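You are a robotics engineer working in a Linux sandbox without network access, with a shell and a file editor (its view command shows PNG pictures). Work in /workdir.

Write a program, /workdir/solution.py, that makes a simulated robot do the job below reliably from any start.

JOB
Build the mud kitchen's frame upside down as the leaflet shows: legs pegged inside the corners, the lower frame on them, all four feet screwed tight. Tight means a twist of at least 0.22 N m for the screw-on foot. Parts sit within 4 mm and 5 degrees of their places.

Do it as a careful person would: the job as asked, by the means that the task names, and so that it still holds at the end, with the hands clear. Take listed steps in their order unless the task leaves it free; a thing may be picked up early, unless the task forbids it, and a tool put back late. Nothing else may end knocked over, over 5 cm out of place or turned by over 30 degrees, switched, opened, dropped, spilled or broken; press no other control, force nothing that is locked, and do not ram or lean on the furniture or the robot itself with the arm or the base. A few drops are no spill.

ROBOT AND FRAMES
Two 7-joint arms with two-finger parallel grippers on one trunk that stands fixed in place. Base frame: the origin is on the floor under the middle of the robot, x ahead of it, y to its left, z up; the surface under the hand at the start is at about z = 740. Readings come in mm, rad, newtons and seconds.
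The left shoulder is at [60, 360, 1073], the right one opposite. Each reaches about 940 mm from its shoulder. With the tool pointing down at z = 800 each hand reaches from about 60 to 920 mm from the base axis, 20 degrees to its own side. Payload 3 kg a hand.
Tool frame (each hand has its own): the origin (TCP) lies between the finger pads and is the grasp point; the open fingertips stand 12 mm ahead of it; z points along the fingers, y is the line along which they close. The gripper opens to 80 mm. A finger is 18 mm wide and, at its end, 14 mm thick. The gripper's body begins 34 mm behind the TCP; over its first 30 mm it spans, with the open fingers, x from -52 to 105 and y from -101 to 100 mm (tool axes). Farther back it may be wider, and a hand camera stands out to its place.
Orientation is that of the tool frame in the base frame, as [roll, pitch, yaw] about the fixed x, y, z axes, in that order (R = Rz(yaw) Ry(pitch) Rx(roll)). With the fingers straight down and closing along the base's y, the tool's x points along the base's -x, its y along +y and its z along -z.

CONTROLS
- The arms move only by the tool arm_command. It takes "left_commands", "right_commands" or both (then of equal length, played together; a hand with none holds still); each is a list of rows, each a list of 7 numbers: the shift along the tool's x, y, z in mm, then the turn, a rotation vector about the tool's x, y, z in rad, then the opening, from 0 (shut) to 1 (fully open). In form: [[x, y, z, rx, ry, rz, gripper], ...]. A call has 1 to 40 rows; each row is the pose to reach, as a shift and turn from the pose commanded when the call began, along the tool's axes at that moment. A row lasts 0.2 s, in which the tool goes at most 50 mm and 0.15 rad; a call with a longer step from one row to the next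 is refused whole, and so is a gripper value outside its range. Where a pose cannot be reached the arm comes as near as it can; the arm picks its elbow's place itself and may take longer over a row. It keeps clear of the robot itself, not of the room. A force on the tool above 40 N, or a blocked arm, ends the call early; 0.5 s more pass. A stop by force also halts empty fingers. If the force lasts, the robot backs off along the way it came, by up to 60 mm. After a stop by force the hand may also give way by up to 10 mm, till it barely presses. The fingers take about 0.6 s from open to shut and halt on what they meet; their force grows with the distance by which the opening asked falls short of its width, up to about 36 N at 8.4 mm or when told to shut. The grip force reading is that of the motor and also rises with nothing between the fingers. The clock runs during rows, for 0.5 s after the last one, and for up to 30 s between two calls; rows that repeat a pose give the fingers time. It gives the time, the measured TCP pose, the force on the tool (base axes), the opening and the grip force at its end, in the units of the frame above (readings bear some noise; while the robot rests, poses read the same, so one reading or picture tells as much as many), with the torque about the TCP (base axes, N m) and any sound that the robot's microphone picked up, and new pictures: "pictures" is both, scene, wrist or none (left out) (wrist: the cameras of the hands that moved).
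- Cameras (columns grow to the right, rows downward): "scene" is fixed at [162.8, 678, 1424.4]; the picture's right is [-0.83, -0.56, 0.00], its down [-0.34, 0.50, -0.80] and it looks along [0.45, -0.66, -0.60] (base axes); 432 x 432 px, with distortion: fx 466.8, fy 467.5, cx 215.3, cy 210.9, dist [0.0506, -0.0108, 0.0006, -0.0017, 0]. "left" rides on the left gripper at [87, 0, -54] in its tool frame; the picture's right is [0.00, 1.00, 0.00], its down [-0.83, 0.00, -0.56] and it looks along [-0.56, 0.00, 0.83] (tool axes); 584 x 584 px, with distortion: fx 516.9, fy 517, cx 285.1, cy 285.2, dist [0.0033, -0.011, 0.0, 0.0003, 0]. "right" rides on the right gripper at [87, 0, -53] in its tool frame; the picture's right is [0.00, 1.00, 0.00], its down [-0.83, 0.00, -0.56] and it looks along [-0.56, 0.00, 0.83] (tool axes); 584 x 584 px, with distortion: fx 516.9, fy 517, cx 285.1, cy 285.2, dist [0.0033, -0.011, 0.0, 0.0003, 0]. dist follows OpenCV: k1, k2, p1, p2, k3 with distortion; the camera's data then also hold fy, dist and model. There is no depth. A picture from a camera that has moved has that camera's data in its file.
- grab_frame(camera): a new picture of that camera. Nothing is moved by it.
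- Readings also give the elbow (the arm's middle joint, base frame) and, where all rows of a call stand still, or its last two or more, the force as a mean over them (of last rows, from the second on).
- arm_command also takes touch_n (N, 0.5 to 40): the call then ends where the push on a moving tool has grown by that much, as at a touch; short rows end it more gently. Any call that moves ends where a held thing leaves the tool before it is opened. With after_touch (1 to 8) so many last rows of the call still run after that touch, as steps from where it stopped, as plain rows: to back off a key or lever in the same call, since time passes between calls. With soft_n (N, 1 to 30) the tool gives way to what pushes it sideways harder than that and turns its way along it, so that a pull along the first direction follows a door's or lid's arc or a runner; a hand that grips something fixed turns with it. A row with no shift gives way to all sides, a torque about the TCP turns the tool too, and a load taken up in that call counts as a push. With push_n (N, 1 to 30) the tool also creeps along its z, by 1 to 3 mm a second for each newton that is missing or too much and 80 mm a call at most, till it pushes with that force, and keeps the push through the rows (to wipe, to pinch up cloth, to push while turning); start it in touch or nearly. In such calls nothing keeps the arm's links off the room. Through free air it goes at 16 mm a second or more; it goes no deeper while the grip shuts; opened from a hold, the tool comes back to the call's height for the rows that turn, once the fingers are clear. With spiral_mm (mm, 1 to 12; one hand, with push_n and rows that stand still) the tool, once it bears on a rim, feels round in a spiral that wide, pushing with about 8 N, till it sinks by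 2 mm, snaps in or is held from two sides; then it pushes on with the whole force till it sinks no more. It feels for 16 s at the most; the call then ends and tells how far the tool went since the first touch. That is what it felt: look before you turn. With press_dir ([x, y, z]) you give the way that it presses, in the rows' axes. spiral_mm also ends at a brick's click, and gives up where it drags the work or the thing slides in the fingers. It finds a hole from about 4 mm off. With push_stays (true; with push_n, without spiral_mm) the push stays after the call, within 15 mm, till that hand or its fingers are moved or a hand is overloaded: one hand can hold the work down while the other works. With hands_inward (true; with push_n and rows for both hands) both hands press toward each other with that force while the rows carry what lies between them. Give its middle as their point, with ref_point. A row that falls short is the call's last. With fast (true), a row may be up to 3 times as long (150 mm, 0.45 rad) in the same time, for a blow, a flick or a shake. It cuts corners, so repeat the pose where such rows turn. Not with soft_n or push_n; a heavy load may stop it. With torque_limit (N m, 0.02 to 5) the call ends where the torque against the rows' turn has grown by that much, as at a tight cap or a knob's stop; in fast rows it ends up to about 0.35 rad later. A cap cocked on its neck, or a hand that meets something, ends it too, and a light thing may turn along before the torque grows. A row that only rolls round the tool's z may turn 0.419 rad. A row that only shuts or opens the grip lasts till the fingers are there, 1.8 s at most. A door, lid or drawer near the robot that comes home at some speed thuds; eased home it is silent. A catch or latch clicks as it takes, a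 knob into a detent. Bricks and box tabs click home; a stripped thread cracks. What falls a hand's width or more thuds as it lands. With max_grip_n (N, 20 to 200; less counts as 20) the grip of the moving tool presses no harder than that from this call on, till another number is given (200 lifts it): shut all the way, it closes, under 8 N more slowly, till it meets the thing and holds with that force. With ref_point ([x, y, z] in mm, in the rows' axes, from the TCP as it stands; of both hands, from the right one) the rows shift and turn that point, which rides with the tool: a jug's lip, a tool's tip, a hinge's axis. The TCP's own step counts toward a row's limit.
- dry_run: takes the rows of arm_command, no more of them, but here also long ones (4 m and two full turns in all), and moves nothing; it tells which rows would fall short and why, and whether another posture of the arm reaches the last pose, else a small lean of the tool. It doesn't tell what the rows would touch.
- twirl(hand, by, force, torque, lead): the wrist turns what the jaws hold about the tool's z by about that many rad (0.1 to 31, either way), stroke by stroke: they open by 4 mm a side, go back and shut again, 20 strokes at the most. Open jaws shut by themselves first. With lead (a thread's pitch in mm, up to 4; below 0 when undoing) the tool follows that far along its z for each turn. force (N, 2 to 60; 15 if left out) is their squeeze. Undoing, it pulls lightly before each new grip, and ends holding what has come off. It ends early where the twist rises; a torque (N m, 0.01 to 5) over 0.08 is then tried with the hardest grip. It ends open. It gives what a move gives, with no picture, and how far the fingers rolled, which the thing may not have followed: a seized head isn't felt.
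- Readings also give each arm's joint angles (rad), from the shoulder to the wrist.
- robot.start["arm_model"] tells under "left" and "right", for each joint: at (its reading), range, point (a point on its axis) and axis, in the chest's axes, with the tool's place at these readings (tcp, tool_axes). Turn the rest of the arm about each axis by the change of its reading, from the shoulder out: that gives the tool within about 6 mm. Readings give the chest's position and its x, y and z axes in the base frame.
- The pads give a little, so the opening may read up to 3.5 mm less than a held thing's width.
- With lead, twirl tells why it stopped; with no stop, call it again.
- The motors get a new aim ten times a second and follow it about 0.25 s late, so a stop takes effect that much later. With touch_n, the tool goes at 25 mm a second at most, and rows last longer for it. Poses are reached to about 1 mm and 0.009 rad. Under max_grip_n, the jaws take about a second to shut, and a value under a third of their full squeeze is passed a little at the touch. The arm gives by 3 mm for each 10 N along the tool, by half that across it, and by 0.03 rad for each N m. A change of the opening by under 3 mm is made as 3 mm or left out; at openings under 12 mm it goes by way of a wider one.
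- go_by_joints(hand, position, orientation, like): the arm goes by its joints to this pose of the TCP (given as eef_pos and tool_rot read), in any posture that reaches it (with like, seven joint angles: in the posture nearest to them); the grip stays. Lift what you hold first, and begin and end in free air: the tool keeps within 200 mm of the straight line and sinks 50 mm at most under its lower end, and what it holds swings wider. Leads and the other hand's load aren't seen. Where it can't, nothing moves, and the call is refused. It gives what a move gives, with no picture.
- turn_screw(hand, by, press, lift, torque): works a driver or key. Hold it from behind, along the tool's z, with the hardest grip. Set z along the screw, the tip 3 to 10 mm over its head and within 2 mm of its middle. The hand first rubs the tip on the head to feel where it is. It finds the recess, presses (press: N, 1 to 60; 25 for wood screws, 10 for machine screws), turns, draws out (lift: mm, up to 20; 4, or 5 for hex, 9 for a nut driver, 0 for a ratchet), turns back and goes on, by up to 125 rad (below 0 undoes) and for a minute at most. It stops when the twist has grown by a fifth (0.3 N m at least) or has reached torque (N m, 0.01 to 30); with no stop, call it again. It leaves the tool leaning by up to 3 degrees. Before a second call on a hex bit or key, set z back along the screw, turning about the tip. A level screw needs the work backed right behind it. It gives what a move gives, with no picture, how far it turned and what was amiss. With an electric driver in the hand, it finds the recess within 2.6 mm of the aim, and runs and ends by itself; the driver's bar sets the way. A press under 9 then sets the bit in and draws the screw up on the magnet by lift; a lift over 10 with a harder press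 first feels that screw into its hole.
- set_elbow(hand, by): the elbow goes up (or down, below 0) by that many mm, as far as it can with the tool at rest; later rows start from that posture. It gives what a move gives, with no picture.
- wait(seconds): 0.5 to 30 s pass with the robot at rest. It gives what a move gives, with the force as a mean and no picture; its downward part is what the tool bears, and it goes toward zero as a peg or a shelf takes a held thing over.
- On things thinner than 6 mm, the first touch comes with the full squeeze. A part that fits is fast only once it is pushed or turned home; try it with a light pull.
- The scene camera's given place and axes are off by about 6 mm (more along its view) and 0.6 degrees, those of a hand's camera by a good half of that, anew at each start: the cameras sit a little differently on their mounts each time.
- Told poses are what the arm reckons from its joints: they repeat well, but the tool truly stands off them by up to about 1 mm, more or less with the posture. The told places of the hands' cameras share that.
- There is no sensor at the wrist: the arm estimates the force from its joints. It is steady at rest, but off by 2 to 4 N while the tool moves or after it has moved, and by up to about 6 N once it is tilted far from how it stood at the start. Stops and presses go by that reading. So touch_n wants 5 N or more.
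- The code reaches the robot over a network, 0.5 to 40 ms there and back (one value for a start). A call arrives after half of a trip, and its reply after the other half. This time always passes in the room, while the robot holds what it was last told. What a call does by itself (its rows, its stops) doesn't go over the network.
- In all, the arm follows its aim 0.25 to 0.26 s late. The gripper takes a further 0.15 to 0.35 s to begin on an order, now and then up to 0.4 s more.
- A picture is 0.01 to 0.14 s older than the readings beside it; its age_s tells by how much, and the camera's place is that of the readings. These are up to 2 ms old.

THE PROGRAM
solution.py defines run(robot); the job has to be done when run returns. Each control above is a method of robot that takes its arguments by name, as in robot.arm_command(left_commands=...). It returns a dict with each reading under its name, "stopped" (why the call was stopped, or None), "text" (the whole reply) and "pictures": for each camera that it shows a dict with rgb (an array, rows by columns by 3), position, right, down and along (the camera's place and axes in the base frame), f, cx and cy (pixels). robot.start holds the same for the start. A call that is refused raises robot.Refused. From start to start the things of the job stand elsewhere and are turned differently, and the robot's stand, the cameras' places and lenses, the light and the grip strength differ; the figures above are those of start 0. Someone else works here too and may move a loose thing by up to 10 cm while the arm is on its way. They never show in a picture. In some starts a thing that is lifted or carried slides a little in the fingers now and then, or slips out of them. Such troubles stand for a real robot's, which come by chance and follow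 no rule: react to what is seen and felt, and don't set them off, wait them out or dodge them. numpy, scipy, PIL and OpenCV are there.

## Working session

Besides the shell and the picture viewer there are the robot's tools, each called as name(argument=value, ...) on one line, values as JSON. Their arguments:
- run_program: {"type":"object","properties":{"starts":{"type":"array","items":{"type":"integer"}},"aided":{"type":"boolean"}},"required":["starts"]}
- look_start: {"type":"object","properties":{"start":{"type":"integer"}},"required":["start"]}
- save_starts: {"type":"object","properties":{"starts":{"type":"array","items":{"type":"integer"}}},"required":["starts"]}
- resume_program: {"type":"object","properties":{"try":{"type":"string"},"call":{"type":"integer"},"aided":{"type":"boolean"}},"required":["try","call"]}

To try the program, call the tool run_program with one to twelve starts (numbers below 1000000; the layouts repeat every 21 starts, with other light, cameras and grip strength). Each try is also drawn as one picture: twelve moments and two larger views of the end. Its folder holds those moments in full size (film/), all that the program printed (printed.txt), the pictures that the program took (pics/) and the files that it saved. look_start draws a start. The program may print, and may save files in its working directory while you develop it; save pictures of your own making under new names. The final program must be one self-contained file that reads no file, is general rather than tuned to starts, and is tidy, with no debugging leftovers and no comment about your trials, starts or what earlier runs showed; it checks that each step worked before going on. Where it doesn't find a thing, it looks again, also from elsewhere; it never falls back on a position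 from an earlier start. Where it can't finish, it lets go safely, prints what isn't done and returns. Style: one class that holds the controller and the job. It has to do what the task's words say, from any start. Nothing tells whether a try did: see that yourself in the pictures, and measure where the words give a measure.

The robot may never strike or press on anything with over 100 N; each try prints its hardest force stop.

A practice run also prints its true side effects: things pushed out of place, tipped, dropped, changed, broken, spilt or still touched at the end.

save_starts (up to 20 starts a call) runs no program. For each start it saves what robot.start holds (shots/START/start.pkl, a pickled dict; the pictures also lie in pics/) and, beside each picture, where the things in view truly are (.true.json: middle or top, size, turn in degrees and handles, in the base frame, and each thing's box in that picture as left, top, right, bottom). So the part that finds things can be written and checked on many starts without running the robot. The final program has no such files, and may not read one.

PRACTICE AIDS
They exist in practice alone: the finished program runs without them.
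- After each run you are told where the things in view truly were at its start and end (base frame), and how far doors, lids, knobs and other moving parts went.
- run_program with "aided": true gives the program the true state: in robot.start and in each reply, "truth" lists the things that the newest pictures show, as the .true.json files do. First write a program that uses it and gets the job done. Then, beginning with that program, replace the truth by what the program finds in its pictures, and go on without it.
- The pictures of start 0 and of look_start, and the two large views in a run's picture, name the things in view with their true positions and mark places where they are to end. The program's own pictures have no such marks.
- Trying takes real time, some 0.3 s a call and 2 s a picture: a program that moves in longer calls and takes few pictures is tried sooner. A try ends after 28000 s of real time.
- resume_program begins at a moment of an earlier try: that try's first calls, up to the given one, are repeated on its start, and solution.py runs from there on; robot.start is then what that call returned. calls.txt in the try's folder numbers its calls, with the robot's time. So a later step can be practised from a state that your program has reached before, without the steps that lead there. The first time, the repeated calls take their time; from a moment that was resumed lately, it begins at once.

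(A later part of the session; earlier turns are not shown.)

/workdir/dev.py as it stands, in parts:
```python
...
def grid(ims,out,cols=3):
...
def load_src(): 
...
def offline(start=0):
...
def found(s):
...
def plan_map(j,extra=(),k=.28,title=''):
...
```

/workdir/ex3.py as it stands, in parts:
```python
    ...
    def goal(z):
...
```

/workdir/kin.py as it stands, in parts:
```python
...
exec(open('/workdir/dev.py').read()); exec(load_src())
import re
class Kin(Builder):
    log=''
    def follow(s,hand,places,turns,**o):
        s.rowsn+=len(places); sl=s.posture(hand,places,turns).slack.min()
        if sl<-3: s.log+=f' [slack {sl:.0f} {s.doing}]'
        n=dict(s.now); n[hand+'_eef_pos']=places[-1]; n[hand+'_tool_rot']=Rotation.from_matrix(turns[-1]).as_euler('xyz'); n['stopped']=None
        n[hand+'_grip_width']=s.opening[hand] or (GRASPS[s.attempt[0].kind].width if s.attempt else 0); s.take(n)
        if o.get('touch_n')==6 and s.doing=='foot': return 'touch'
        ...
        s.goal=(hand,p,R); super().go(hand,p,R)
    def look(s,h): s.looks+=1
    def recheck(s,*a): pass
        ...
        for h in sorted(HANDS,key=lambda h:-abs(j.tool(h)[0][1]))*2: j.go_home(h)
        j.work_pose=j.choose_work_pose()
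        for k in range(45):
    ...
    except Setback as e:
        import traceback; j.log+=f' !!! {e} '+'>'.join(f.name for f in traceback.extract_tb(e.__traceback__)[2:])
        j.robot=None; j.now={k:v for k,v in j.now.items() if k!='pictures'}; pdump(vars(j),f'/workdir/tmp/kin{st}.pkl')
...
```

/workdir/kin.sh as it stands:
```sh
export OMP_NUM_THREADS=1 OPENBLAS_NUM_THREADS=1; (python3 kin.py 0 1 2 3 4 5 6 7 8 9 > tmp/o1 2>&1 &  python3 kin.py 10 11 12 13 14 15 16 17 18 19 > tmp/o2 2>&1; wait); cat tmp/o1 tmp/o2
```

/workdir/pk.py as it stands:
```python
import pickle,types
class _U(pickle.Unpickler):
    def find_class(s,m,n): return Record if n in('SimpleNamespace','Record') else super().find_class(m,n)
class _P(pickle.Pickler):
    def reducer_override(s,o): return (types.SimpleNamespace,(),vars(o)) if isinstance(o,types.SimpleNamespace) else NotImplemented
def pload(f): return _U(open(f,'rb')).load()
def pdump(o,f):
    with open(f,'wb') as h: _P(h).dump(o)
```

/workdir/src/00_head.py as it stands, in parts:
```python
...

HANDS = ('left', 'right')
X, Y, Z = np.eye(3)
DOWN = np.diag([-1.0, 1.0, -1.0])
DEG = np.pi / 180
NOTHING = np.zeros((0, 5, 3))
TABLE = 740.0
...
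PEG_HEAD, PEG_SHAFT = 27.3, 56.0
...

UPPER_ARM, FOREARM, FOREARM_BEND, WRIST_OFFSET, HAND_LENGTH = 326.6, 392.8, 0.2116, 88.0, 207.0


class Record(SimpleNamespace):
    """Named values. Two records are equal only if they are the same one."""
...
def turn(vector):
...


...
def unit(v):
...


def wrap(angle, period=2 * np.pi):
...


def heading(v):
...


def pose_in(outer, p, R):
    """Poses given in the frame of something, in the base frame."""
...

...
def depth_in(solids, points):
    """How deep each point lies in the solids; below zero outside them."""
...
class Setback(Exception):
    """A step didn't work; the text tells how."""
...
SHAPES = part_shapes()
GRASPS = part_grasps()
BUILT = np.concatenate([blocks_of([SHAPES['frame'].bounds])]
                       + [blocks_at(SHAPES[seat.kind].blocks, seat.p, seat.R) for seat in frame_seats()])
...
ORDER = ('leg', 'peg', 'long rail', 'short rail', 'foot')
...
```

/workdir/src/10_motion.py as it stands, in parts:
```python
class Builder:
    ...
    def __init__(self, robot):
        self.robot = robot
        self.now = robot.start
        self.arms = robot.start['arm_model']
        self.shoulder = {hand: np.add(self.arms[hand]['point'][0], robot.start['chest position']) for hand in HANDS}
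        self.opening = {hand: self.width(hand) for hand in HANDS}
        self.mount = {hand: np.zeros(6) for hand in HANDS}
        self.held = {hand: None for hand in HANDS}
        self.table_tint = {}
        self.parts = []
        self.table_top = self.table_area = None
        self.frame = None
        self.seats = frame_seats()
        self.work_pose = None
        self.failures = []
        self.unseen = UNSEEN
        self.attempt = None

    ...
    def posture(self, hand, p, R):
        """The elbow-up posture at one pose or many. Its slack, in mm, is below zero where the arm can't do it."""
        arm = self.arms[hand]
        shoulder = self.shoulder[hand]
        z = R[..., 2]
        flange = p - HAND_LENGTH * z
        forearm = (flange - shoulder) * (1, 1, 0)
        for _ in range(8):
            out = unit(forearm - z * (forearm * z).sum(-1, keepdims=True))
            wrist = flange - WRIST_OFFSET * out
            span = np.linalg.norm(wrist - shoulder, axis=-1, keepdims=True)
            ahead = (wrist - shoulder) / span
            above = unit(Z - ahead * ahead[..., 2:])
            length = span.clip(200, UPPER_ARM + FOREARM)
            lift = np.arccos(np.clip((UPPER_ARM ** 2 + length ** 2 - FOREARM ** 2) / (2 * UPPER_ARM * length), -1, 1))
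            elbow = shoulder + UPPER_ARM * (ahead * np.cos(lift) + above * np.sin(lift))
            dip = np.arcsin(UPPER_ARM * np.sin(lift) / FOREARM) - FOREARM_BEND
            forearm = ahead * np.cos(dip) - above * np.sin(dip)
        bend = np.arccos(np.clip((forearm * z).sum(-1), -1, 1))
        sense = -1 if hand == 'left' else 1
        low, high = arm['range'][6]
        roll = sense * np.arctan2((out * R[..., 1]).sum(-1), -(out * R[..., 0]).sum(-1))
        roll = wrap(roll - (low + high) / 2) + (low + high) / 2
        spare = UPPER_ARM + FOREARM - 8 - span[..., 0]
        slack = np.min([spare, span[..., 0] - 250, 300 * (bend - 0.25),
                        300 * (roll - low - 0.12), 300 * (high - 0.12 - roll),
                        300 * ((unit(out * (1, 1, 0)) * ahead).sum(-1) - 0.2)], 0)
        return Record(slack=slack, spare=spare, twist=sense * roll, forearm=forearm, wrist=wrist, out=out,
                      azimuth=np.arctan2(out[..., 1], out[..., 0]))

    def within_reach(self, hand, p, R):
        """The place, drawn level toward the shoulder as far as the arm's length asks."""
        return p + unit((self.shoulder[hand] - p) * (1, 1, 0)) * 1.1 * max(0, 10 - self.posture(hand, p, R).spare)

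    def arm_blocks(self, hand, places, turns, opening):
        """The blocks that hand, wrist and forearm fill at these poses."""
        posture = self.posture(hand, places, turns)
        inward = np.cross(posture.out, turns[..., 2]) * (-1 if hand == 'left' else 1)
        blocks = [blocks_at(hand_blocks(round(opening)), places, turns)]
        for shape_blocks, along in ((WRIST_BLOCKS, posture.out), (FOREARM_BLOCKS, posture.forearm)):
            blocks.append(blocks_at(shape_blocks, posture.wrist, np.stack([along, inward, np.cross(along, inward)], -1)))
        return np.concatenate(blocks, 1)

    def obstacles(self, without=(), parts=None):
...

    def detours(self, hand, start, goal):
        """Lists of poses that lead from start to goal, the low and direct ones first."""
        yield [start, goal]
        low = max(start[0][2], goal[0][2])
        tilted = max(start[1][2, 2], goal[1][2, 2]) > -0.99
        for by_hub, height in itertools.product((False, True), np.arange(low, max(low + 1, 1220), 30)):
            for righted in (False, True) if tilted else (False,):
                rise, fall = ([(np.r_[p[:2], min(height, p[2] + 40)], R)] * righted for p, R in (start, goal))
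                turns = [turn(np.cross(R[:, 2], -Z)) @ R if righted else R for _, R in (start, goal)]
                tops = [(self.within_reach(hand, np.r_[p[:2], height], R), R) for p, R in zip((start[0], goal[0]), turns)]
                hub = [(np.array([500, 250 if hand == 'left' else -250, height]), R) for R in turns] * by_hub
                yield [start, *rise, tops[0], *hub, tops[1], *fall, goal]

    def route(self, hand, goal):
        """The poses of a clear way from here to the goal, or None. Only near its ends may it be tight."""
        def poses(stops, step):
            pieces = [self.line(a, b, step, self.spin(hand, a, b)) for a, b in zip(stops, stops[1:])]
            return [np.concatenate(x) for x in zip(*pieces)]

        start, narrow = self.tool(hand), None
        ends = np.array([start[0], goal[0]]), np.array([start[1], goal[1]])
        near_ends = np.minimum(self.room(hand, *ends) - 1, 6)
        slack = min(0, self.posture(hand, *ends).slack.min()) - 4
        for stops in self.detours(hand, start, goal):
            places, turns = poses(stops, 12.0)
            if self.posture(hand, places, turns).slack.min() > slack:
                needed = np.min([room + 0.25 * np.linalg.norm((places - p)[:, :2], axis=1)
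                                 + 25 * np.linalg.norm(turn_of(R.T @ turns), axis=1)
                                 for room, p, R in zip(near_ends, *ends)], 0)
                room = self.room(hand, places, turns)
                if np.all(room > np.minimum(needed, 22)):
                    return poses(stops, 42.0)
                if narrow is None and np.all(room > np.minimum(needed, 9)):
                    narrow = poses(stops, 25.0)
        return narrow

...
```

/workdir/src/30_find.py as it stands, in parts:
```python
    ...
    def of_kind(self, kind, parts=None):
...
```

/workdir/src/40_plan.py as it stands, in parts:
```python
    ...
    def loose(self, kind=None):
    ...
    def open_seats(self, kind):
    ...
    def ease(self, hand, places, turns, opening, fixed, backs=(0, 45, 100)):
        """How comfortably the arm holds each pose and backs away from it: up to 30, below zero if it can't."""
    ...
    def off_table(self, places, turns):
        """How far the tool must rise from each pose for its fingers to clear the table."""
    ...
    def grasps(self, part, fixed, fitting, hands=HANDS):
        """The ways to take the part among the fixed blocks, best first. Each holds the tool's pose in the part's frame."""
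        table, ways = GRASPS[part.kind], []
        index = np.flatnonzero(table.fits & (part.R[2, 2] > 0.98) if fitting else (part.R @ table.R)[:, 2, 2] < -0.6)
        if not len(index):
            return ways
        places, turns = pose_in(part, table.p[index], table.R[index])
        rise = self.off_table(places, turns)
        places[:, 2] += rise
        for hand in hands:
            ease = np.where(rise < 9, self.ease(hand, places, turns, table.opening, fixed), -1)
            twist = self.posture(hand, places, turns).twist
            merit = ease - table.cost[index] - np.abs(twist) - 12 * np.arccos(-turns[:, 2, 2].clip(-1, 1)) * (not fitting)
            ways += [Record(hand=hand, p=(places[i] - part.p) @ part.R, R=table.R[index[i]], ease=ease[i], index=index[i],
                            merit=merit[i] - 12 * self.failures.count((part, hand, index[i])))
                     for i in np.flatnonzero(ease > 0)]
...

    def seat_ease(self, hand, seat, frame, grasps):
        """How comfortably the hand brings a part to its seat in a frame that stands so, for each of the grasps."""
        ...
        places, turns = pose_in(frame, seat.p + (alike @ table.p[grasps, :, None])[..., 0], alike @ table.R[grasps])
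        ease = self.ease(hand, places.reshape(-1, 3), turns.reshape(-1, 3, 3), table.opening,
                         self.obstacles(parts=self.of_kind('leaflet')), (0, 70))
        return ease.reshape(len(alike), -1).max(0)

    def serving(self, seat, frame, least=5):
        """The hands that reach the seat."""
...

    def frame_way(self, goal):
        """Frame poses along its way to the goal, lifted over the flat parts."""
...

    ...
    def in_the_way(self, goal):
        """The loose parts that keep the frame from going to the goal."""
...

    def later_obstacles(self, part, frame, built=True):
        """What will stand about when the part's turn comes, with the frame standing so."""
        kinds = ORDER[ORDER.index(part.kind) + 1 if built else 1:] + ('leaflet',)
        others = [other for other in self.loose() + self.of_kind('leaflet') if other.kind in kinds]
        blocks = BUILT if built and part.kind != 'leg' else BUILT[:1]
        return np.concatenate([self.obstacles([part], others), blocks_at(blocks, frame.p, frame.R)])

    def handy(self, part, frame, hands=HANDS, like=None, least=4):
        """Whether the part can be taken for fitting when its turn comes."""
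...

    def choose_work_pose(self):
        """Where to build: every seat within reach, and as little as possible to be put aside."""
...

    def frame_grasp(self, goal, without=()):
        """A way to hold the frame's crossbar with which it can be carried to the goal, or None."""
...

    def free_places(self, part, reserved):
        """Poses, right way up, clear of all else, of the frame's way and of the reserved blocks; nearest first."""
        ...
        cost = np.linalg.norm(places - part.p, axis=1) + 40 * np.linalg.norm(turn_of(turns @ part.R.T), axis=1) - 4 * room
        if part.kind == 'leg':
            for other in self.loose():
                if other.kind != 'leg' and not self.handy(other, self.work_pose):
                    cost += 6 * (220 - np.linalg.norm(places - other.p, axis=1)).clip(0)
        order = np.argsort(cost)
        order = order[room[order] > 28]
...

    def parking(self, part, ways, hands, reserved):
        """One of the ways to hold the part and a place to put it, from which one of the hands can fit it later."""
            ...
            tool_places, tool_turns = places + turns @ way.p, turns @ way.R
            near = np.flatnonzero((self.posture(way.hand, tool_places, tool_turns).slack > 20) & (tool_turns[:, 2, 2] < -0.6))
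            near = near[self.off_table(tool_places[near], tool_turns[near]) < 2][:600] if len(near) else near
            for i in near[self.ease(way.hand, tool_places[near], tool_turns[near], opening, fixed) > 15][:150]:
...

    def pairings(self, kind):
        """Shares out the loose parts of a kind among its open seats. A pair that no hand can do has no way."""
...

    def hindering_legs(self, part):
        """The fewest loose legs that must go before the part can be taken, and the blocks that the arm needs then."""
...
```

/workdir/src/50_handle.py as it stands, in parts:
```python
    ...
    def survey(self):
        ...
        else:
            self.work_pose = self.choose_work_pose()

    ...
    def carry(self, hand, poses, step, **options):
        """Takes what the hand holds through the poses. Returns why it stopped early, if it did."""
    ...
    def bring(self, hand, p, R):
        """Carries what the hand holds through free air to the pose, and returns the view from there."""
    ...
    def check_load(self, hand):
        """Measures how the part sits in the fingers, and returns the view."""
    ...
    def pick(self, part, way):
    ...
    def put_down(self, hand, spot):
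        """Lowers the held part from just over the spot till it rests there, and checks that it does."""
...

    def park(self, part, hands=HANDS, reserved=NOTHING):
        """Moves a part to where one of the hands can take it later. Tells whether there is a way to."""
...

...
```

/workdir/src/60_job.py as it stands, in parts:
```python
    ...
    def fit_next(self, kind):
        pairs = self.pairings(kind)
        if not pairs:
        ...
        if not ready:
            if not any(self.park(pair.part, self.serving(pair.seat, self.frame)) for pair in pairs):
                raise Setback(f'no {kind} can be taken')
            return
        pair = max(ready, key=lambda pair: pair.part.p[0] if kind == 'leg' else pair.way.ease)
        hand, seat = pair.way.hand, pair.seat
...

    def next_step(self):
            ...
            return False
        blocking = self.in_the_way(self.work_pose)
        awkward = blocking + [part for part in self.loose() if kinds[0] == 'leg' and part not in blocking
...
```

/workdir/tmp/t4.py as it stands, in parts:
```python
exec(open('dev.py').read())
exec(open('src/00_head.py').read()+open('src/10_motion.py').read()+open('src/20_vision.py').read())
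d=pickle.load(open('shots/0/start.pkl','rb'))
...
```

```bash
cd /workdir; python3 - <<'E'
s=open('src/10_motion.py').read()
a=s.index("    def detours(self"); b=s.index("    def route(self")
s=s[:a]+'''    def twist_range(self, hand):
        return np.sort(np.multiply(self.arms[hand]['range'][6], SENSE[hand]))

    def upright(self, hand, p, twist):
        """The tool pointing down, as near to the place as the arm reaches, with the wrist rolled so."""
        p = self.within_reach(hand, p, DOWN)
        return p, turn(Z * (self.posture(hand, p, DOWN).twist - twist)) @ DOWN

    def detours(self, hand, start, goal):
        """Lists of poses that lead from start to goal, the low and direct ones first."""
        yield [start, goal]
        ends, low = (start, goal), max(start[0][2], goal[0][2])
        twists = np.clip([self.posture(hand, *end).twist for end in ends], *(self.twist_range(hand) + (0.5, -0.5)))
        for by_hub, height in itertools.product((False, True), np.arange(low, max(low + 1, 1220), 30)):
            hub = [self.upright(hand, np.array([500, -250 * SENSE[hand], height]), twist) for twist in twists] * by_hub
            first, last = ((self.within_reach(hand, np.r_[p[:2], height], R), R) for p, R in ends)
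            yield [start, first, *hub, last, goal]
            if max(R[2, 2] for _, R in ends) > -0.99:
                rise, fall = ((np.r_[p[:2], min(height, p[2] + 30)], R) for p, R in ends)
                first, last = (self.upright(hand, np.r_[p[:2], height], twist) for (p, _), twist in zip(ends, twists))
                yield [start, rise, first, *hub, last, fall, goal]

'''+s[b:]
s=s.replace("""        sense = -1 if hand == 'left' else 1
        low, high = arm['range'][6]
        roll = sense * np.arctan2((out * R[..., 1]).sum(-1), -(out * R[..., 0]).sum(-1))
        roll = wrap(roll - (low + high) / 2) + (low + high) / 2
""","""        low, high = self.twist_range(hand)
        twist = np.arctan2((out * R[..., 1]).sum(-1), -(out * R[..., 0]).sum(-1))
        twist = wrap(twist - (low + high) / 2) + (low + high) / 2
""").replace("300 * (roll - low - 0.12), 300 * (high - 0.12 - roll)","300 * (twist - low - 0.12), 300 * (high - 0.12 - twist)").replace("twist=sense * roll","twist=twist").replace("        arm = self.arms[hand]\n        shoulder","        shoulder").replace("* (-1 if hand == 'left' else 1)","* SENSE[hand]")
open('src/10_motion.py','w').write(s)
s=open('src/00_head.py').read()
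s=s.replace("HANDS = ('left', 'right')\n","HANDS = ('left', 'right')\nSENSE = {'left': -1, 'right': 1}\n")
open('src/00_head.py','w').write(s)
s=open('src/40_plan.py').read()
s=s.replace('''            near = np.flatnonzero((self.posture(way.hand, tool_places, tool_turns).slack > 20) & (tool_turns[:, 2, 2] < -0.6))
''','''            posture = self.posture(way.hand, tool_places, tool_turns)
            near = np.flatnonzero((posture.slack > 20) & (tool_turns[:, 2, 2] < -0.6) & (np.abs(posture.twist - way.twist) < 2.5))
''')
s=s.replace("ease=ease[i], index=index[i],\n                            merit","ease=ease[i], index=index[i],\n                            twist=twist[i], merit")
open('src/40_plan.py','w').write(s)
E
export OMP_NUM_THREADS=1 OPENBLAS_NUM_THREADS=1; (python3 kin.py 6 8 5 > tmp/o1 2>&1 &  python3 kin.py 9 14 > tmp/o2 2>&1; wait); cat tmp/o1 tmp/o2
cat > tmp/dbg1.py <<'E'
exec(open('/workdir/dev.py').read()); exec(load_src())
j=found(1); j.frame=j.of_kind('frame')[0]
for p in j.loose(): print(p.kind,p.p[:2].round(),'%.0f'%np.degrees(heading(p.R[:,0])),len(j.grasps(p,j.later_obstacles(p,j.frame,False),False)),len(j.grasps(p,j.obstacles([p]),False)))
print(j.frame.p,j.table_area)
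j=offline(0); vars(j).update(pload(f'/workdir/tmp/kin1.pkl'))
print([(p.kind,p.p[:2].round(),len(j.grasps(p,j.obstacles([p]),False))) for p in j.in_the_way(j.work_pose)])
E
python3 tmp/dbg1.py
```

```text
6  Lfoo/15(76,30>78,60) Rfoo/15(72,-24>72,-27) Lfra(65,4>64,4) Lfoo/30(86,4>69,63) Rleg/30 Lleg/30 Lleg Rleg .. Lfoo Lfoo Rfoo Lfoo | 368s 96pics cpu8
8  Rfoo/30(79,-27>78,-54) Lleg(77,34>78,57) Lfoo/30(77,27>78,33) Rfra(63,1>60,2) Lfoo/30(82,-0>66,57) Lleg Rleg Lleg Rleg .. Rfoo Rfoo Lfoo Lfoo | 380s 100pics cpu10
5  Lfoo(72,31>75,33) Lfoo/15(86,27>78,54) Rfoo/15(84,-10>78,-39) Rfoo/15(82,-16>72,-54) Lleg/30 Lleg/15 Rleg Rleg .. Lfoo Lfoo Rfoo Rfoo | 353s 96pics cpu9
9  Lfoo/30(41,-14>57,33) Rfoo(72,-24>72,-33) Lleg(63,25>72,48) Lfoo/30(76,26>75,57) Lfra(57,-0>56,0) Lleg/15 Rleg Lleg Rleg Lpeg Lpeg Rpeg Rpeg [slack -13 peg] Rlon Llon Rsho Lsho Rfoo Lfoo Lfoo Lfoo | 379s 100pics cpu12
14  Rleg/45(94,-31>81,-51) Rfoo/30(69,-31>72,-42) Rleg(81,-31>81,-42) Rfoo(82,-20>69,-60) Lleg/30 Rleg Rleg Lleg/15 .. Rfoo Rfoo Lfoo Lfoo | 354s 96pics cpu9
long rail [ 698. -445.] 25 31 30
long rail [942. 415.] -140 11 0
leg [715. 277.] 1 21 20
leg [ 756. -197.] -36 18 15
leg [ 781. -271.] 3 20 11
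leg [687. 147.] -34 31 31
short rail [ 663. -322.] 1 44 31
short rail [842. 170.] -2 0 0
peg [574. 391.] -114 13 13
peg [ 654. -253.] 102 11 6
peg [583. 264.] -96 11 11
peg [ 552. -224.] 79 10 10
foot [ 519. -109.] 3 35 35
foot [687. 346.] 4 131 29
foot [ 834. -191.] 5 12 0
foot [640. 254.] 3 125 6
[748.92 -11.62 739.76] None
[('peg', array([ 654., -253.]), 10), ('foot', array([ 834., -191.]), 13)]
```

```bash
cd /workdir; python3 - <<'E'
s=open('src/40_plan.py').read()
a=s.index("    def choose_work_pose"); b=s.index("    def frame_grasp")
s=s[:a]+'''    def work_poses(self):
        """The frame poses in which a hand reaches every seat, those with least to be moved first."""
        frame = self.frame
        yaw = heading(frame.R[:, 0])
        goals = [frame] + [Record(kind='frame', p=np.array([x, y, TABLE]), R=turn(Z * (yaw + wrap(to - yaw, np.pi))))
                           for x in range(520, 721, 20) for y in range(-160, 161, 20) for to in np.arange(70, 111, 10) * DEG]
        costs = {}
        for goal in goals:
            footprint = pose_in(goal, SHAPES['frame'].bounds.corners, goal.R)[0]
            if goal is frame or depth_in([self.table_top], footprint).min() > 10:
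                blocking = self.in_the_way(goal)
                costs[goal] = ((goal is not frame) * (1 + np.linalg.norm(goal.p[:2] - (600, 0)) / 100)
                               + len(blocking) + 0.4 * len(self.of_kind('leg', blocking)))
        for goal in sorted(costs, key=costs.get):
            if (all(self.serving(seat, goal, 15) for seat in self.seats)
                    and (goal is frame or self.frame_grasp(goal, self.loose()))):
                yield goal

    def choose_work_pose(self):
        """Settles where to build, by thinking some clearly different poses through."""
        costs = {}
        for goal in self.work_poses():
            if all(other is self.frame or np.abs(goal.p - other.p).max() > 25 or goal.R[0] @ other.R[0] < 0.98
                   for other in costs):
                costs[goal] = self.rehearse(goal)
                if len(costs) >= 4 and min(costs.values()) < 20 or len(costs) >= 25:
                    break
        if not costs:
            raise Setback('there is no room to build')
        self.work_pose = min(costs, key=costs.get)

    def rehearse(self, goal):
        """How many moves it takes to get ready for building at the goal; 20 and more if that can't be done."""
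        poses = {part: (part.p, part.R) for part in self.parts}
        self.work_pose, moves = goal, 0
        while moves < 15 and (plan := self.next_clearing()):
            plan.part.p, plan.part.R = plan.spot.p, plan.spot.R
            moves += 2 if plan.part is self.frame else 1
            if plan.part is self.frame:
                self.work_pose = self.frame
        for part in self.loose():
            if not self.handy(part, goal):
                moves += 3 if self.grasps(part, self.later_obstacles(part, goal), False) else 20
        moves += 100 * (self.work_pose is not self.frame)
        for part, pose in poses.items():
            part.p, part.R = pose
        return moves

    def next_clearing(self):
        """What to move next so that the frame stands at its work pose and all parts can be taken; None if nothing."""
        blocking = self.in_the_way(self.work_pose)
        awkward = blocking + [part for part in self.loose() if part not in blocking and not self.handy(part, self.work_pose)]
        plans = itertools.chain(
            (self.parking(part) for part in awkward),
            (self.parking(leg, reserved=room) for legs, room in map(self.hindering_legs, awkward) for leg in legs),
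            (self.parking(part, hands=()) for part in blocking))
        plan = next(filter(None, plans), None)
        if plan or blocking or self.work_pose is self.frame:
            return plan
        way = self.frame_grasp(self.work_pose)
        return way and Record(part=self.frame, way=way, spot=self.work_pose)

'''+s[b:]
a=s.index("    def parking"); b=s.index("    def pairings")
s=s[:a]+'''    def parking(self, part, hands=HANDS, reserved=NOTHING):
        """A way to hold the part and a place to put it, from which one of the hands can fit it later; or None."""
        fixed, opening = self.obstacles([part]), GRASPS[part.kind].opening
        ways = self.grasps(part, fixed, False)
        if not ways:
            return None
        places, turns = self.free_places(part, reserved)
        suits, plans = {}, {}
        for hand in HANDS:
            for way in [way for way in ways if way.hand == hand][:20]:
                tool_places, tool_turns = places + turns @ way.p, turns @ way.R
                posture = self.posture(hand, tool_places, tool_turns)
                near = np.flatnonzero((posture.slack > 20) & (np.abs(posture.twist - way.twist) < 2.5)
                                      & (tool_turns[:, 2, 2] < -0.6))
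                near = near[self.off_table(tool_places[near], tool_turns[near]) < 2][:600] if len(near) else near
                for i in near[self.ease(hand, tool_places[near], tool_turns[near], opening, fixed) > 15][:150]:
                    spot = Record(kind=part.kind, p=places[i], R=turns[i])
                    if i not in suits:
                        suits[i] = not hands or self.handy(spot, self.work_pose, hands, part, 15)
                    if suits[i]:
                        plans[hand] = np.linalg.norm(spot.p - part.p) - 10 * way.merit, Record(part=part, way=way, spot=spot)
                        break
                if hand in plans:
                    break
        return min(plans.values(), key=lambda plan: plan[0])[1] if plans else None

'''+s[b:]
s=s.replace('''        ease = self.ease(hand, places.reshape(-1, 3), turns.reshape(-1, 3, 3), table.opening,
                         self.obstacles(parts=self.of_kind('leaflet')), (0, 70))
''','''        places, turns = places.reshape(-1, 3), turns.reshape(-1, 3, 3)
        fixed = self.obstacles(parts=self.of_kind('leaflet'))
        ease = self.ease(hand, places, turns, table.opening, fixed, (0, 70))
        if seat.kind == 'peg':
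            places = places - (PEG_SHAFT + 16) * frame.R @ seat.R[:, 0]
            ease = np.minimum(ease, self.ease(hand, places, turns, table.opening, fixed, (0, 70)) + 10)
''')
s=s.replace('''    def later_obstacles(self, part, frame, built=True):''','''    def later_obstacles(self, part, frame):''').replace("ORDER[ORDER.index(part.kind) + 1 if built else 1:]","ORDER[ORDER.index(part.kind) + 1:]").replace("BUILT if built and part.kind != 'leg' else BUILT[:1]","BUILT[:1] if part.kind == 'leg' else BUILT")
open('src/40_plan.py','w').write(s)

s=open('src/50_handle.py').read()
a=s.index("    def park(self")
s=s[:a]+'''    def relocate(self, plan):
        """Takes a part or the frame to the planned spot."""
        part, hand, spot = plan.part, plan.way.hand, plan.spot
        frame_way = list(zip(*self.frame_way(spot)))[1:]
        self.pick(part, plan.way)
        if part is self.frame:
            self.carry(hand, frame_way, 42)
            self.check_load(hand)
        else:
            self.bring(hand, spot.p + 30 * Z, spot.R)
        self.put_down(hand, spot)
        if part is self.frame:
            self.work_pose = self.frame
'''
s=s.replace("self.work_pose = self.choose_work_pose()","self.choose_work_pose()")
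open('src/50_handle.py','w').write(s)
s=open('src/60_job.py').read()
s=s.replace('''            if not any(self.park(pair.part, self.serving(pair.seat, self.frame)) for pair in pairs):
                raise Setback(f'no {kind} can be taken')
            return
''','''            plans = (self.parking(pair.part, self.serving(pair.seat, self.frame)) for pair in pairs)
            plan = next(filter(None, plans), None)
            if not plan:
                raise Setback(f'no {kind} can be taken')
            self.relocate(plan)
            return
''')
a=s.index("        blocking = self.in_the_way(self.work_pose)")
s=s[:a]+'''        plan = kinds[0] == 'leg' and self.next_clearing()
        if plan:
            self.relocate(plan)
        elif self.work_pose is not self.frame:
            raise Setback("the frame's way can't be cleared")
        else:
            self.fit_next(kinds[0])
        return True
'''
open('src/60_job.py','w').write(s)
s=open('kin.py').read()
s=s.replace("j.work_pose=j.choose_work_pose()","j.choose_work_pose()")
s=s.replace("    def look(s,h)","    def rehearse(s,g):\n        c=super().rehearse(g); s.log+=f'{c},'; return c\n    def look(s,h)")
open('kin.py','w').write(s)
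E
time bash kin.sh
```

```text
0 4,24,23,4, Lfoo(49,-23>45,-21) Lfoo/30(78,14>78,18) Rfra(68,-17>64,-12) Rleg Lleg Lleg Rleg .. Rfoo Lfoo Lfoo Rfoo | 351s 92pics cpu13
1 130,129,52,151,132,132,36,52,169,149,149, Rleg(76,-20>78,-51) Rleg(78,-27>69,-54) Lleg(69,15>72,45) Rpeg(65,-25>57,-42) Lpeg(58,26>57,21) Lpeg(55,-22>57,51) Lfoo/30(52,-11>66,51) Lleg(72,28>63,45) Llon/15(94,42>81,42) Rfoo/30(83,-19>81,-27) Lfra/15(75,-1>68,-6) Lsho/15(84,17>75,66) Rleg Lleg Rleg Rfoo/15(81,-27>78,-51) Lleg Lpeg Rpeg Lpeg Lpeg(57,21>57,21) Rpeg Rlon Llon Lsho !!! no short rail can be taken fit_next | 381s 113pics cpu83
2 5,5,6,6, Rfoo/30(61,-16>69,-27) Rfoo/30(80,-11>81,-27) Lfoo(60,28>60,60) Rfra(63,8>62,6) Lleg Lleg Lleg Rleg .. Rfoo Lfoo Lfoo Rfoo | 363s 96pics cpu16
3 7,7,6,6, Rfoo/15(89,-35>69,-57) Lfoo/30(72,17>72,42) Lleg/15(81,16>78,12) Lleg/45(94,19>75,21) Lfra(67,-10>58,-6) Lleg Lleg Rleg Rleg .. Rfoo Rfoo Lfoo Lfoo | 373s 100pics cpu19
4 7,6,7,8, Rleg/15(80,-12>81,-45) Lsho(70,17>78,36) Rfoo/15(73,-25>66,-45) Rfoo/15(52,11>48,12) Lfra(56,-6>66,4) Rleg Rleg Lleg Lleg Rpeg Lpeg Lpeg Rpeg [slack -15 peg] [slack -4 peg] Rlon Llon Lsho Rsho Rfoo Rfoo Lfoo Lfoo | 380s 100pics cpu25
5 4,6,5,6, Lfoo(72,31>72,33) Lfoo/15(86,27>81,33) Rfoo/15(84,-10>78,-39) Rfoo/15(82,-16>72,-54) Lleg/30 Lleg/15 Rleg Rleg .. Lfoo Rfoo Rfoo Lfoo | 354s 96pics cpu13
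6 22,4,5,25, Rfoo/15(72,-24>54,-42) Lfra(65,4>60,0) Lfoo/30(86,4>78,60) Rleg/30 Lleg/30 Lleg Rleg .. Rfoo Lfoo Lfoo Lfoo | 351s 92pics cpu10
7 7,7,7,9, Rleg(61,-16>63,-27) Rfoo/15(46,-14>48,-21) Lfoo/30(79,31>81,36) Rleg(75,-13>81,-39) Rfoo/15(85,-18>81,-48) Lfra(62,7>60,2) Rleg Lleg Rleg Lleg .. Rfoo Rfoo Lfoo Lfoo | 386s 104pics cpu19
8 23,6,8,25, Rfoo/30(79,-27>78,-54) Lleg(77,34>78,57) Lfoo/30(77,27>78,33) Rfra(63,1>60,0) Rfoo/30(82,-0>45,-45) Lleg Rleg Lleg Rleg .. Rfoo Rfoo Rfoo Lfoo | 380s 100pics cpu20
9 6,7,7,7, Rpeg(50,-26>51,-27) Rfoo(72,-24>72,-33) Lfoo/30(41,-14>57,33) Lfoo/30(40,16>45,42) [slack -4 foot] Lleg(63,25>72,48) Lfoo/30(76,26>66,30) Lleg/15 Rleg Lleg Rleg Lpeg Lpeg Rpeg Rpeg [slack -13 peg] Rlon Llon Rsho Lsho Rfoo Lfoo Lfoo Lfoo | 392s 104pics cpu25
10 5,8,7,9, Lfoo(59,12>60,15) Rfoo/30(86,-49>81,-51) Rfoo/15(42,2>42,36) Rleg(77,-34>72,-51) Rfoo/15(77,-29>66,-57) Rleg Rleg Lleg Lleg .. Lfoo Rfoo Lfoo Rfoo | 372s 100pics cpu24
11 3,6,6,6, Lfoo/30(66,18>66,24) Rleg(71,-31>75,-60) Rfoo(77,-30>81,-42) Rleg/15 Lleg/15 Rleg Rleg .. Lfoo Lfoo Rfoo Rfoo | 338s 92pics cpu18
12 24,5,24,23, Lfoo(64,29>63,57) Rfra(59,-1>60,0) Lleg/45(83,1>78,-15) Lfoo/30(83,7>81,54) Rleg/15 Lleg Rleg Lleg .. Lfoo Rfoo Lfoo Rfoo | 372s 96pics cpu20
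13 8,12,11,12, Lpeg(45,24>54,33) Lleg/45(80,-1>81,30) Rfoo/15(82,-9>54,-24) Lleg(81,19>63,30) Lfoo/15(82,9>57,45) Lleg Lleg Rleg Rfoo/30(84,-20>81,-27) Lleg .. Rfoo Rfoo Lfoo Lfoo | 406s 104pics cpu29
14 4,7,7,6, Rleg/45(94,-31>81,-51) Rfoo/30(69,-31>72,-42) Rleg(81,-31>81,-42) Rfoo(82,-20>69,-60) Lleg/30 Rleg Rleg Lleg/15 .. Rfoo Rfoo Lfoo Lfoo | 354s 96pics cpu17
15 2,6,4,7, Lfoo/15(70,13>69,42) Lfoo/15(85,22>81,42) Rleg/15 Lleg/15 Rleg/15 Lleg .. Rfoo Lfoo Lfoo Rfoo | 336s 88pics cpu15
16 2,4,4,5, Lleg(49,15>66,24) Lfoo(78,6>48,21) Lleg Lleg Rleg Rleg Lpeg Lpeg Rpeg Rpeg [slack -12 peg] Rlon Llon Lsho Rsho Lfoo Rfoo Rfoo Rfoo | 325s 88pics cpu18
17 6,5,6,5, Lleg(64,15>72,21) Rfoo(55,-29>72,-39) Rfoo(64,-35>72,-48) Lfra(65,-6>60,-6) Lleg Rleg Lleg Rleg .. Rfoo Rfoo Lfoo Lfoo | 342s 96pics cpu18
18 7,7,5,6, Lleg(71,11>69,30) Lpeg(54,14>51,33) Rpeg(48,22>48,24) Lfra(65,-12>60,0) Rleg/15 Lleg Lleg Rleg Lpeg Rpeg Rpeg Rpeg(48,24>51,33) Lpeg Rlon Llon Rsho Lsho Rfoo Rfoo Lfoo Lfoo | 393s 100pics cpu17
19 3,4,4,3, Lfoo/15(59,22>48,48) Lfra(60,-4>60,0) Rleg Lleg Rleg Lleg .. Rfoo Rfoo Lfoo Lfoo | 341s 88pics cpu14
real	4m5.233s
user	6m32.687s
sys	0m2.214s
```

```bash
cd /workdir; python3 - <<'E'
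s=open('src/40_plan.py').read()
a=s.index("    def handy"); b=s.index("    def work_poses")
s=s[:a]+'''    def pairings(self, kind, frame, later=False):
        """Shares out the loose parts of a kind among its open seats, as things stand now or will stand later.

        Each pair names the hands that reach the seat, and the best way to take the part for it, if there is one.
        """
        parts, seats = self.loose(kind), self.open_seats(kind)
        fitting = np.flatnonzero(GRASPS[kind].fits)
        serves = {(seat, hand): self.seat_ease(hand, seat, frame, fitting) for seat in seats for hand in HANDS}
        costs, pairs = np.zeros((len(parts), len(seats))), {}
        for i, part in enumerate(parts):
            ways = self.grasps(part, self.later_obstacles(part, frame) if later else self.obstacles([part]), True)
            for j, seat in enumerate(seats):
                merits = {way: way.merit + serves[seat, way.hand][way.index] for way in ways
                          if min(way.ease, serves[seat, way.hand][way.index]) > 4 * later}
                way = max(merits, key=merits.get, default=None)
                distance = np.linalg.norm(pose_in(frame, seat.p, seat.R)[0] - part.p)
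                costs[i, j] = (distance / 100) ** 2 - merits.get(way, -200)
                pairs[i, j] = Record(part=part, seat=seat, way=way,
                                     hands=[hand for hand in HANDS if serves[seat, hand][0] > 8])
        return [pairs[at] for at in zip(*linear_sum_assignment(costs))]

    def outlook(self):
        """The pairings of all loose parts, each as it will be when its turn comes."""
        return [pair for kind in ORDER for pair in self.pairings(kind, self.work_pose, later=True)]

'''+s[b:]
a=s.rindex("    def pairings"); b=s.index("    def hindering_legs")
s=s[:a]+s[b:]
a=s.index("    def serving"); b=s.index("    def frame_way")
s=s[:a]+s[b:]
s=s.replace('''            if goal is frame or depth_in([self.table_top], footprint).min() > 10:
                blocking = self.in_the_way(goal)
                costs[goal] = ((goal is not frame) * (1 + np.linalg.norm(goal.p[:2] - (600, 0)) / 100)
''','''            inside = depth_in([self.table_top], footprint).min()
            if goal is frame or inside > -20:
                blocking = self.in_the_way(goal)
                costs[goal] = ((goal is not frame) * (1 + np.linalg.norm(goal.p[:2] - (600, 0)) / 100 + (inside < 10))
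''')
s=s.replace('''            if (all(self.serving(seat, goal, 15) for seat in self.seats)
''','''            if (all(any(self.seat_ease(hand, seat, goal, [0])[0] > 15 for hand in HANDS) for seat in self.seats)
''')
s=s.replace('''        for part in self.loose():
            if not self.handy(part, goal):
                moves += 3 if self.grasps(part, self.later_obstacles(part, goal), False) else 20
''','''        moves += sum(5 if self.grasps(pair.part, self.later_obstacles(pair.part, goal), False) else 20
                     for pair in self.outlook() if not pair.way)
''')
a=s.index("        blocking = self.in_the_way(self.work_pose)\n        awkward"); b=s.index("        plan = next(filter(None, plans), None)")
s=s[:a]+'''        blocking, pairs = self.in_the_way(self.work_pose), self.outlook()
        awkward = sorted((pair for pair in pairs if pair.part in blocking or not pair.way),
                         key=lambda pair: pair.part not in blocking)
        hindrances = (self.hindering_legs(pair.part) for pair in awkward)
        plans = itertools.chain(
            (self.parking(pair.part, pair.hands) for pair in awkward),
            (self.parking(pair.part, pair.hands, room) for legs, room in hindrances for pair in pairs if pair.part in legs),
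            (self.parking(part, hands=None) for part in blocking))
'''+s[b:]
s=s.replace('''        if part.kind == 'leg':
            for other in self.loose():
                if other.kind != 'leg' and not self.handy(other, self.work_pose):
                    cost += 6 * (220 - np.linalg.norm(places - other.p, axis=1)).clip(0)
''','''        for pair in self.outlook() if part.kind == 'leg' else ():
            if pair.part.kind != 'leg' and not pair.way:
                cost += 6 * (220 - np.linalg.norm(places - pair.part.p, axis=1)).clip(0)
''')
s=s.replace("def parking(self, part, hands=HANDS, reserved=NOTHING):","def parking(self, part, hands, reserved=NOTHING):")
s=s.replace('''                        suits[i] = not hands or self.handy(spot, self.work_pose, hands, part, 15)
''','''                        suits[i] = hands is None or any(way.ease > 15 for way in self.grasps(spot, later, True, hands))
''').replace("        suits, plans = {}, {}\n","        later, suits, plans = self.later_obstacles(part, self.work_pose), {}, {}\n")
open('src/40_plan.py','w').write(s)
s=open('src/60_job.py').read()
s=s.replace("self.pairings(kind)","self.pairings(kind, self.frame)").replace("self.parking(pair.part, self.serving(pair.seat, self.frame))","self.parking(pair.part, pair.hands)")
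open('src/60_job.py','w').write(s)
s=open('kin.py').read()
s=s.replace("{s.doing}]'","{s.doing} {places[s.posture(hand,places,turns).slack.argmin()].round()} {s.posture(hand,places[-1],turns[-1]).twist:.1f} '+[x.name for x in traceback.extract_stack() if x.name in('push_peg','bring','hover','look_at','fit_peg','pick','put_down')][-1]+']'").replace("import re\n","import re,traceback\n").replace("import traceback; ","")
open('kin.py','w').write(s)
E
time bash kin.sh
```

```text
0 4,24,23,4, Lfoo(49,-23>45,-21) Lfoo/30(78,14>78,18) Rfra(68,-17>64,-12) Rleg Lleg Lleg Rleg .. Rfoo Lfoo Lfoo Rfoo | 351s 92pics cpu16
1 130,129,129,149,57,150,129,187,134,134,73,152,65,52,53,134,174,175,134,172,198,149,163,167,78, Rleg(76,-20>78,-51) Lleg(69,15>72,45) Rpeg(65,-25>57,-42) Rfoo/15(52,-11>69,-54) Lpeg(58,26>57,24) Lleg(72,28>63,48) Llon/15(94,42>81,42) Lpeg(55,-22>69,57) Lpeg(57,24>57,27) Lfra/15(75,-1>64,-6) Lsho/15(84,17>57,57) Rleg Rleg Lleg Lleg Lpeg Rpeg Lpeg Rpeg Rlon Llon Lsho !!! no short rail can be taken fit_next | 349s 101pics cpu324
2 5,5,6,6, Rfoo/30(61,-16>69,-27) Rfoo/30(80,-11>81,-27) Lfoo(60,28>60,60) Rfra(63,8>62,6) Lleg Lleg Lleg Rleg .. Rfoo Lfoo Lfoo Rfoo | 363s 96pics cpu17
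3 7,7,6,6, Rfoo/15(89,-35>69,-57) Lfoo/30(72,17>72,42) Lleg/15(81,16>78,12) Lleg/45(94,19>75,21) Lfra(67,-10>58,-6) Lleg Lleg Rleg Rleg .. Rfoo Rfoo Lfoo Lfoo | 373s 100pics cpu23
4 7,6,7,8, Rleg/15(80,-12>81,-45) Lsho(70,17>78,36) Rfoo/15(73,-25>66,-45) Rfoo/15(52,11>48,12) Lfra(56,-6>66,4) Rleg Rleg Lleg Lleg Rpeg Lpeg Lpeg Rpeg [slack -15 peg [ 395. -344.  857.] -1.5 hover] [slack -4 peg [ 402. -324.  826.] -1.5 pick] Rlon Llon Lsho Rsho Rfoo Rfoo Lfoo Lfoo | 380s 100pics cpu21
5 4,6,5,6, Lfoo(72,31>72,33) Lfoo/15(86,27>81,33) Rfoo/15(84,-10>78,-39) Rfoo/15(82,-16>72,-54) Lleg/30 Lleg/15 Rleg Rleg .. Lfoo Rfoo Rfoo Lfoo | 354s 96pics cpu16
6 22,23,24,25,24,24,24,5, Lfoo/30(84,37>75,60) Lfoo/15(76,30>66,63) Lfra(65,4>60,8) Lfoo/30(86,4>51,51) Rleg/30 Lleg/30 Lleg Rleg .. Lfoo Lfoo Rfoo Lfoo | 371s 96pics cpu20
7 7,7,7,9, Rleg(61,-16>63,-27) Rfoo/15(46,-14>48,-21) Lfoo/30(79,31>81,36) Rleg(75,-13>81,-39) Rfoo/15(85,-18>81,-48) Lfra(62,7>60,2) Rleg Lleg Rleg Lleg .. Rfoo Rfoo Lfoo Lfoo | 386s 104pics cpu28
8 23,6,8,25, Rfoo/30(79,-27>78,-54) Lleg(77,34>78,57) Lfoo/30(77,27>78,33) Rfra(63,1>60,0) Lfoo/30(82,-0>66,57) Lleg Rleg Lleg Rleg .. Rfoo Rfoo Lfoo Lfoo | 382s 100pics cpu20
9 6,7,7,7, Rpeg(50,-26>51,-27) Rfoo(72,-24>72,-33) Lfoo/30(41,-14>57,33) Lfoo/30(40,16>45,42) [slack -4 foot [424. 440. 864.] -1.5 hover] Lleg(63,25>72,48) Lfoo/30(76,26>66,30) Lleg/15 Rleg Lleg Rleg Lpeg Lpeg Rpeg Rpeg [slack -13 peg [ 393. -340.  889.] -1.8 hover] Rlon Llon Rsho Lsho Rfoo Lfoo Lfoo Lfoo | 392s 104pics cpu27
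10 5,8,7,9, Lfoo(59,12>60,15) Rfoo/30(86,-49>81,-51) Rfoo/15(42,2>42,36) Rleg(77,-34>72,-51) Rfoo/15(77,-29>66,-57) Rleg Rleg Lleg Lleg .. Lfoo Rfoo Lfoo Rfoo | 372s 100pics cpu26
11 3,6,6,6, Lfoo/30(66,18>66,24) Rleg(71,-31>75,-60) Rfoo(77,-30>81,-42) Rleg/15 Lleg/15 Rleg Rleg .. Lfoo Lfoo Rfoo Rfoo | 338s 92pics cpu22
12 24,5,24,23, Lfoo(64,29>63,57) Rfra(59,-1>60,0) Lleg/45(83,1>78,-15) Lfoo/30(83,7>81,54) Rleg/15 Lleg Rleg Lleg .. Lfoo Rfoo Lfoo Rfoo | 372s 96pics cpu22
13 10,14,12,14, Lpeg(45,24>54,33) Lleg/45(80,-1>63,30) Rfoo/15(82,-9>54,-24) Lleg(81,19>81,30) Lfoo/15(82,9>57,45) Lleg Lleg Rleg Rfoo/30(84,-20>81,-27) Lleg .. Rfoo Rfoo Lfoo Lfoo | 398s 104pics cpu46
14 4,7,7,6, Rleg/45(94,-31>81,-51) Rfoo/30(69,-31>72,-42) Rleg(81,-31>81,-42) Rfoo(82,-20>69,-60) Lleg/30 Rleg Rleg Lleg/15 .. Rfoo Rfoo Lfoo Lfoo | 354s 96pics cpu23
15 2,6,4,11, Lfoo/15(70,13>69,42) Lfoo/15(85,22>81,42) Rleg/15 Lleg/15 Rleg/15 Lleg .. Rfoo Lfoo Lfoo Rfoo | 336s 88pics cpu24
16 2,4,4,5, Lleg(49,15>66,24) Lfoo(78,6>48,21) Lleg Lleg Rleg Rleg Lpeg Lpeg Rpeg Rpeg [slack -12 peg [ 389. -353.  889.] -1.9 hover] Rlon Llon Lsho Rsho Lfoo Rfoo Rfoo Rfoo | 325s 88pics cpu27
17 6,5,6,5, Lleg(64,15>72,21) Rfoo(55,-29>72,-39) Rfoo(64,-35>72,-48) Lfra(65,-6>60,-6) Lleg Rleg Lleg Rleg .. Rfoo Rfoo Lfoo Lfoo | 342s 96pics cpu18
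18 7,7,5,4, Lpeg(54,14>51,33) Rpeg(48,22>48,24) Lfra(65,-12>56,-2) Rleg/15 Lleg Lleg Rleg .. Rfoo Lfoo Lfoo Rfoo | 361s 92pics cpu19
19 3,4,4,3, Lfoo/15(59,22>48,48) Lfra(60,-4>60,0) Rleg Lleg Rleg Lleg .. Rfoo Rfoo Lfoo Lfoo | 341s 88pics cpu27
real	8m32.652s
user	10m36.120s
sys	0m3.564s
```

```bash
cd /workdir; python3 - <<'E'
s=open('src/10_motion.py').read()
s=s.replace('''        spare = UPPER_ARM + FOREARM - 8 - span[..., 0]
        slack = np.min([spare, span[..., 0] - 250, 300''','''        span = span[..., 0]
        slack = np.min([SPANS[1] - span, span - SPANS[0], 300''').replace("spare=spare","span=span")
s=s.replace('''        """The place, drawn level toward the shoulder as far as the arm's length asks."""
        return p + unit((self.shoulder[hand] - p) * (1, 1, 0)) * 1.1 * max(0, 10 - self.posture(hand, p, R).spare)
''','''        """The place, shifted level toward or away from the shoulder as far as the arm's length asks."""
        span = self.posture(hand, p, R).span
        return p + unit((self.shoulder[hand] - p) * (1, 1, 0)) * 1.1 * (span - np.clip(span, SPANS[0] + 5, SPANS[1] - 10))
''')
open('src/10_motion.py','w').write(s)
s=open('src/00_head.py').read()
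s=s.replace("88.0, 207.0\n","88.0, 207.0\nSPANS = 250.0, UPPER_ARM + FOREARM - 8\n")
open('src/00_head.py','w').write(s)
E
cat > tmp/dbg1.py <<'E'
exec(open('/workdir/dev.py').read()); exec(load_src())
class D(Builder):
    def next_clearing(s):
        p=super().next_clearing()
        if p: print(' %s%s(%.0f,%.0f>%.0f,%.0f)'%(p.way.hand[0].upper(),p.part.kind[:3],*p.part.p[:2]/10,*p.spot.p[:2]/10),end='')
        else:
            print('\n   blocking',[(q.kind,q.p[:2].round(),len(s.grasps(q,s.obstacles([q]),False))) for q in s.in_the_way(s.work_pose)],'stuck',[(q.part.kind,q.part.p[:2].round().tolist(),q.hands) for q in s.outlook() if not q.way])
            ims.append(plan_map(s,[s.work_pose],.45))
        return p
ims=[]
j=found(int(sys.argv[1])); j.__class__=D; j.frame=j.of_kind('frame')[0]
print(j.table_top.corners.min(0),j.table_top.corners.max(0),[(p.p,heading(p.R[:,0])/DEG) for p in j.of_kind('leaflet')])
gs=list(j.work_poses()); print(len(gs),[(int(g.p[0]),int(g.p[1]),round(heading(g.R[:,0])/DEG)) for g in gs[:40]])
for g in [gs[i] for i in map(int,sys.argv[2:])]:
    print(g.p,heading(g.R[:,0])/DEG,end=''); print('  ',j.rehearse(g))
grid(ims,'tmp/a.png',2)
E
python3 tmp/dbg1.py 1 0 1
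```

```text
[ 510. -600.    0.] [1140.  702. 1480.] [(array([1078.04,   60.11,  740.1 ]), np.float64(-4.766299416209515))]
118 [(680, 0, 90), (680, 40, 90), (620, 40, 90), (640, 20, 80), (640, 0, 90), (640, -40, 90), (640, 40, 90), (660, 0, 90), (660, 0, -80), (660, 20, -80), (660, -40, 90), (660, 40, 90), (660, 40, -80), (680, -20, 90), (680, -20, -80), (680, 20, 80), (680, 20, 90), (620, 20, 90), (680, -40, -80), (680, 80, 80), (680, 80, 90), (640, 40, 80), (620, 0, 90), (620, 60, 90), (640, 120, 90), (680, 100, 80), (680, -40, 90), (660, 120, 90), (680, -60, 90), (680, -60, -80), (640, 0, 80), (640, 0, -80), (680, 120, 80), (620, -40, 90), (640, -20, 80), (640, -20, 90), (640, 20, 90), (640, 20, -80), (680, -80, 90), (640, -40, 80)]
[680.   0. 740.] 89.99999999999999 Rleg(76,-20>66,-39) Lleg(69,15>69,48) Rpeg(55,-22>78,-51) Lpeg(58,26>57,54) Lfoo(52,-11>57,27) Lfoo(64,25>66,57) Lleg(72,28>75,54) Llon(94,42>81,42) Rleg(78,-27>69,-54) Rfoo(83,-19>57,-42)
   blocking [('short rail', array([842., 170.]), 0)] stuck [('short rail', [842.0, 170.0], ['left'])]
   130
[680.  40. 740.] 89.99999999999999 Rleg(76,-20>66,-39) Lleg(69,15>69,48) Lpeg(58,26>57,54) Rfoo(52,-11>69,-54) Lfoo(64,25>66,57) Lleg(72,28>75,54) Llon(94,42>81,45) Rleg(78,-27>81,-48) Rfoo(83,-19>57,-42)
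   blocking [('short rail', array([842., 170.]), 0)] stuck [('short rail', [842.0, 170.0], ['left'])]
   129
```

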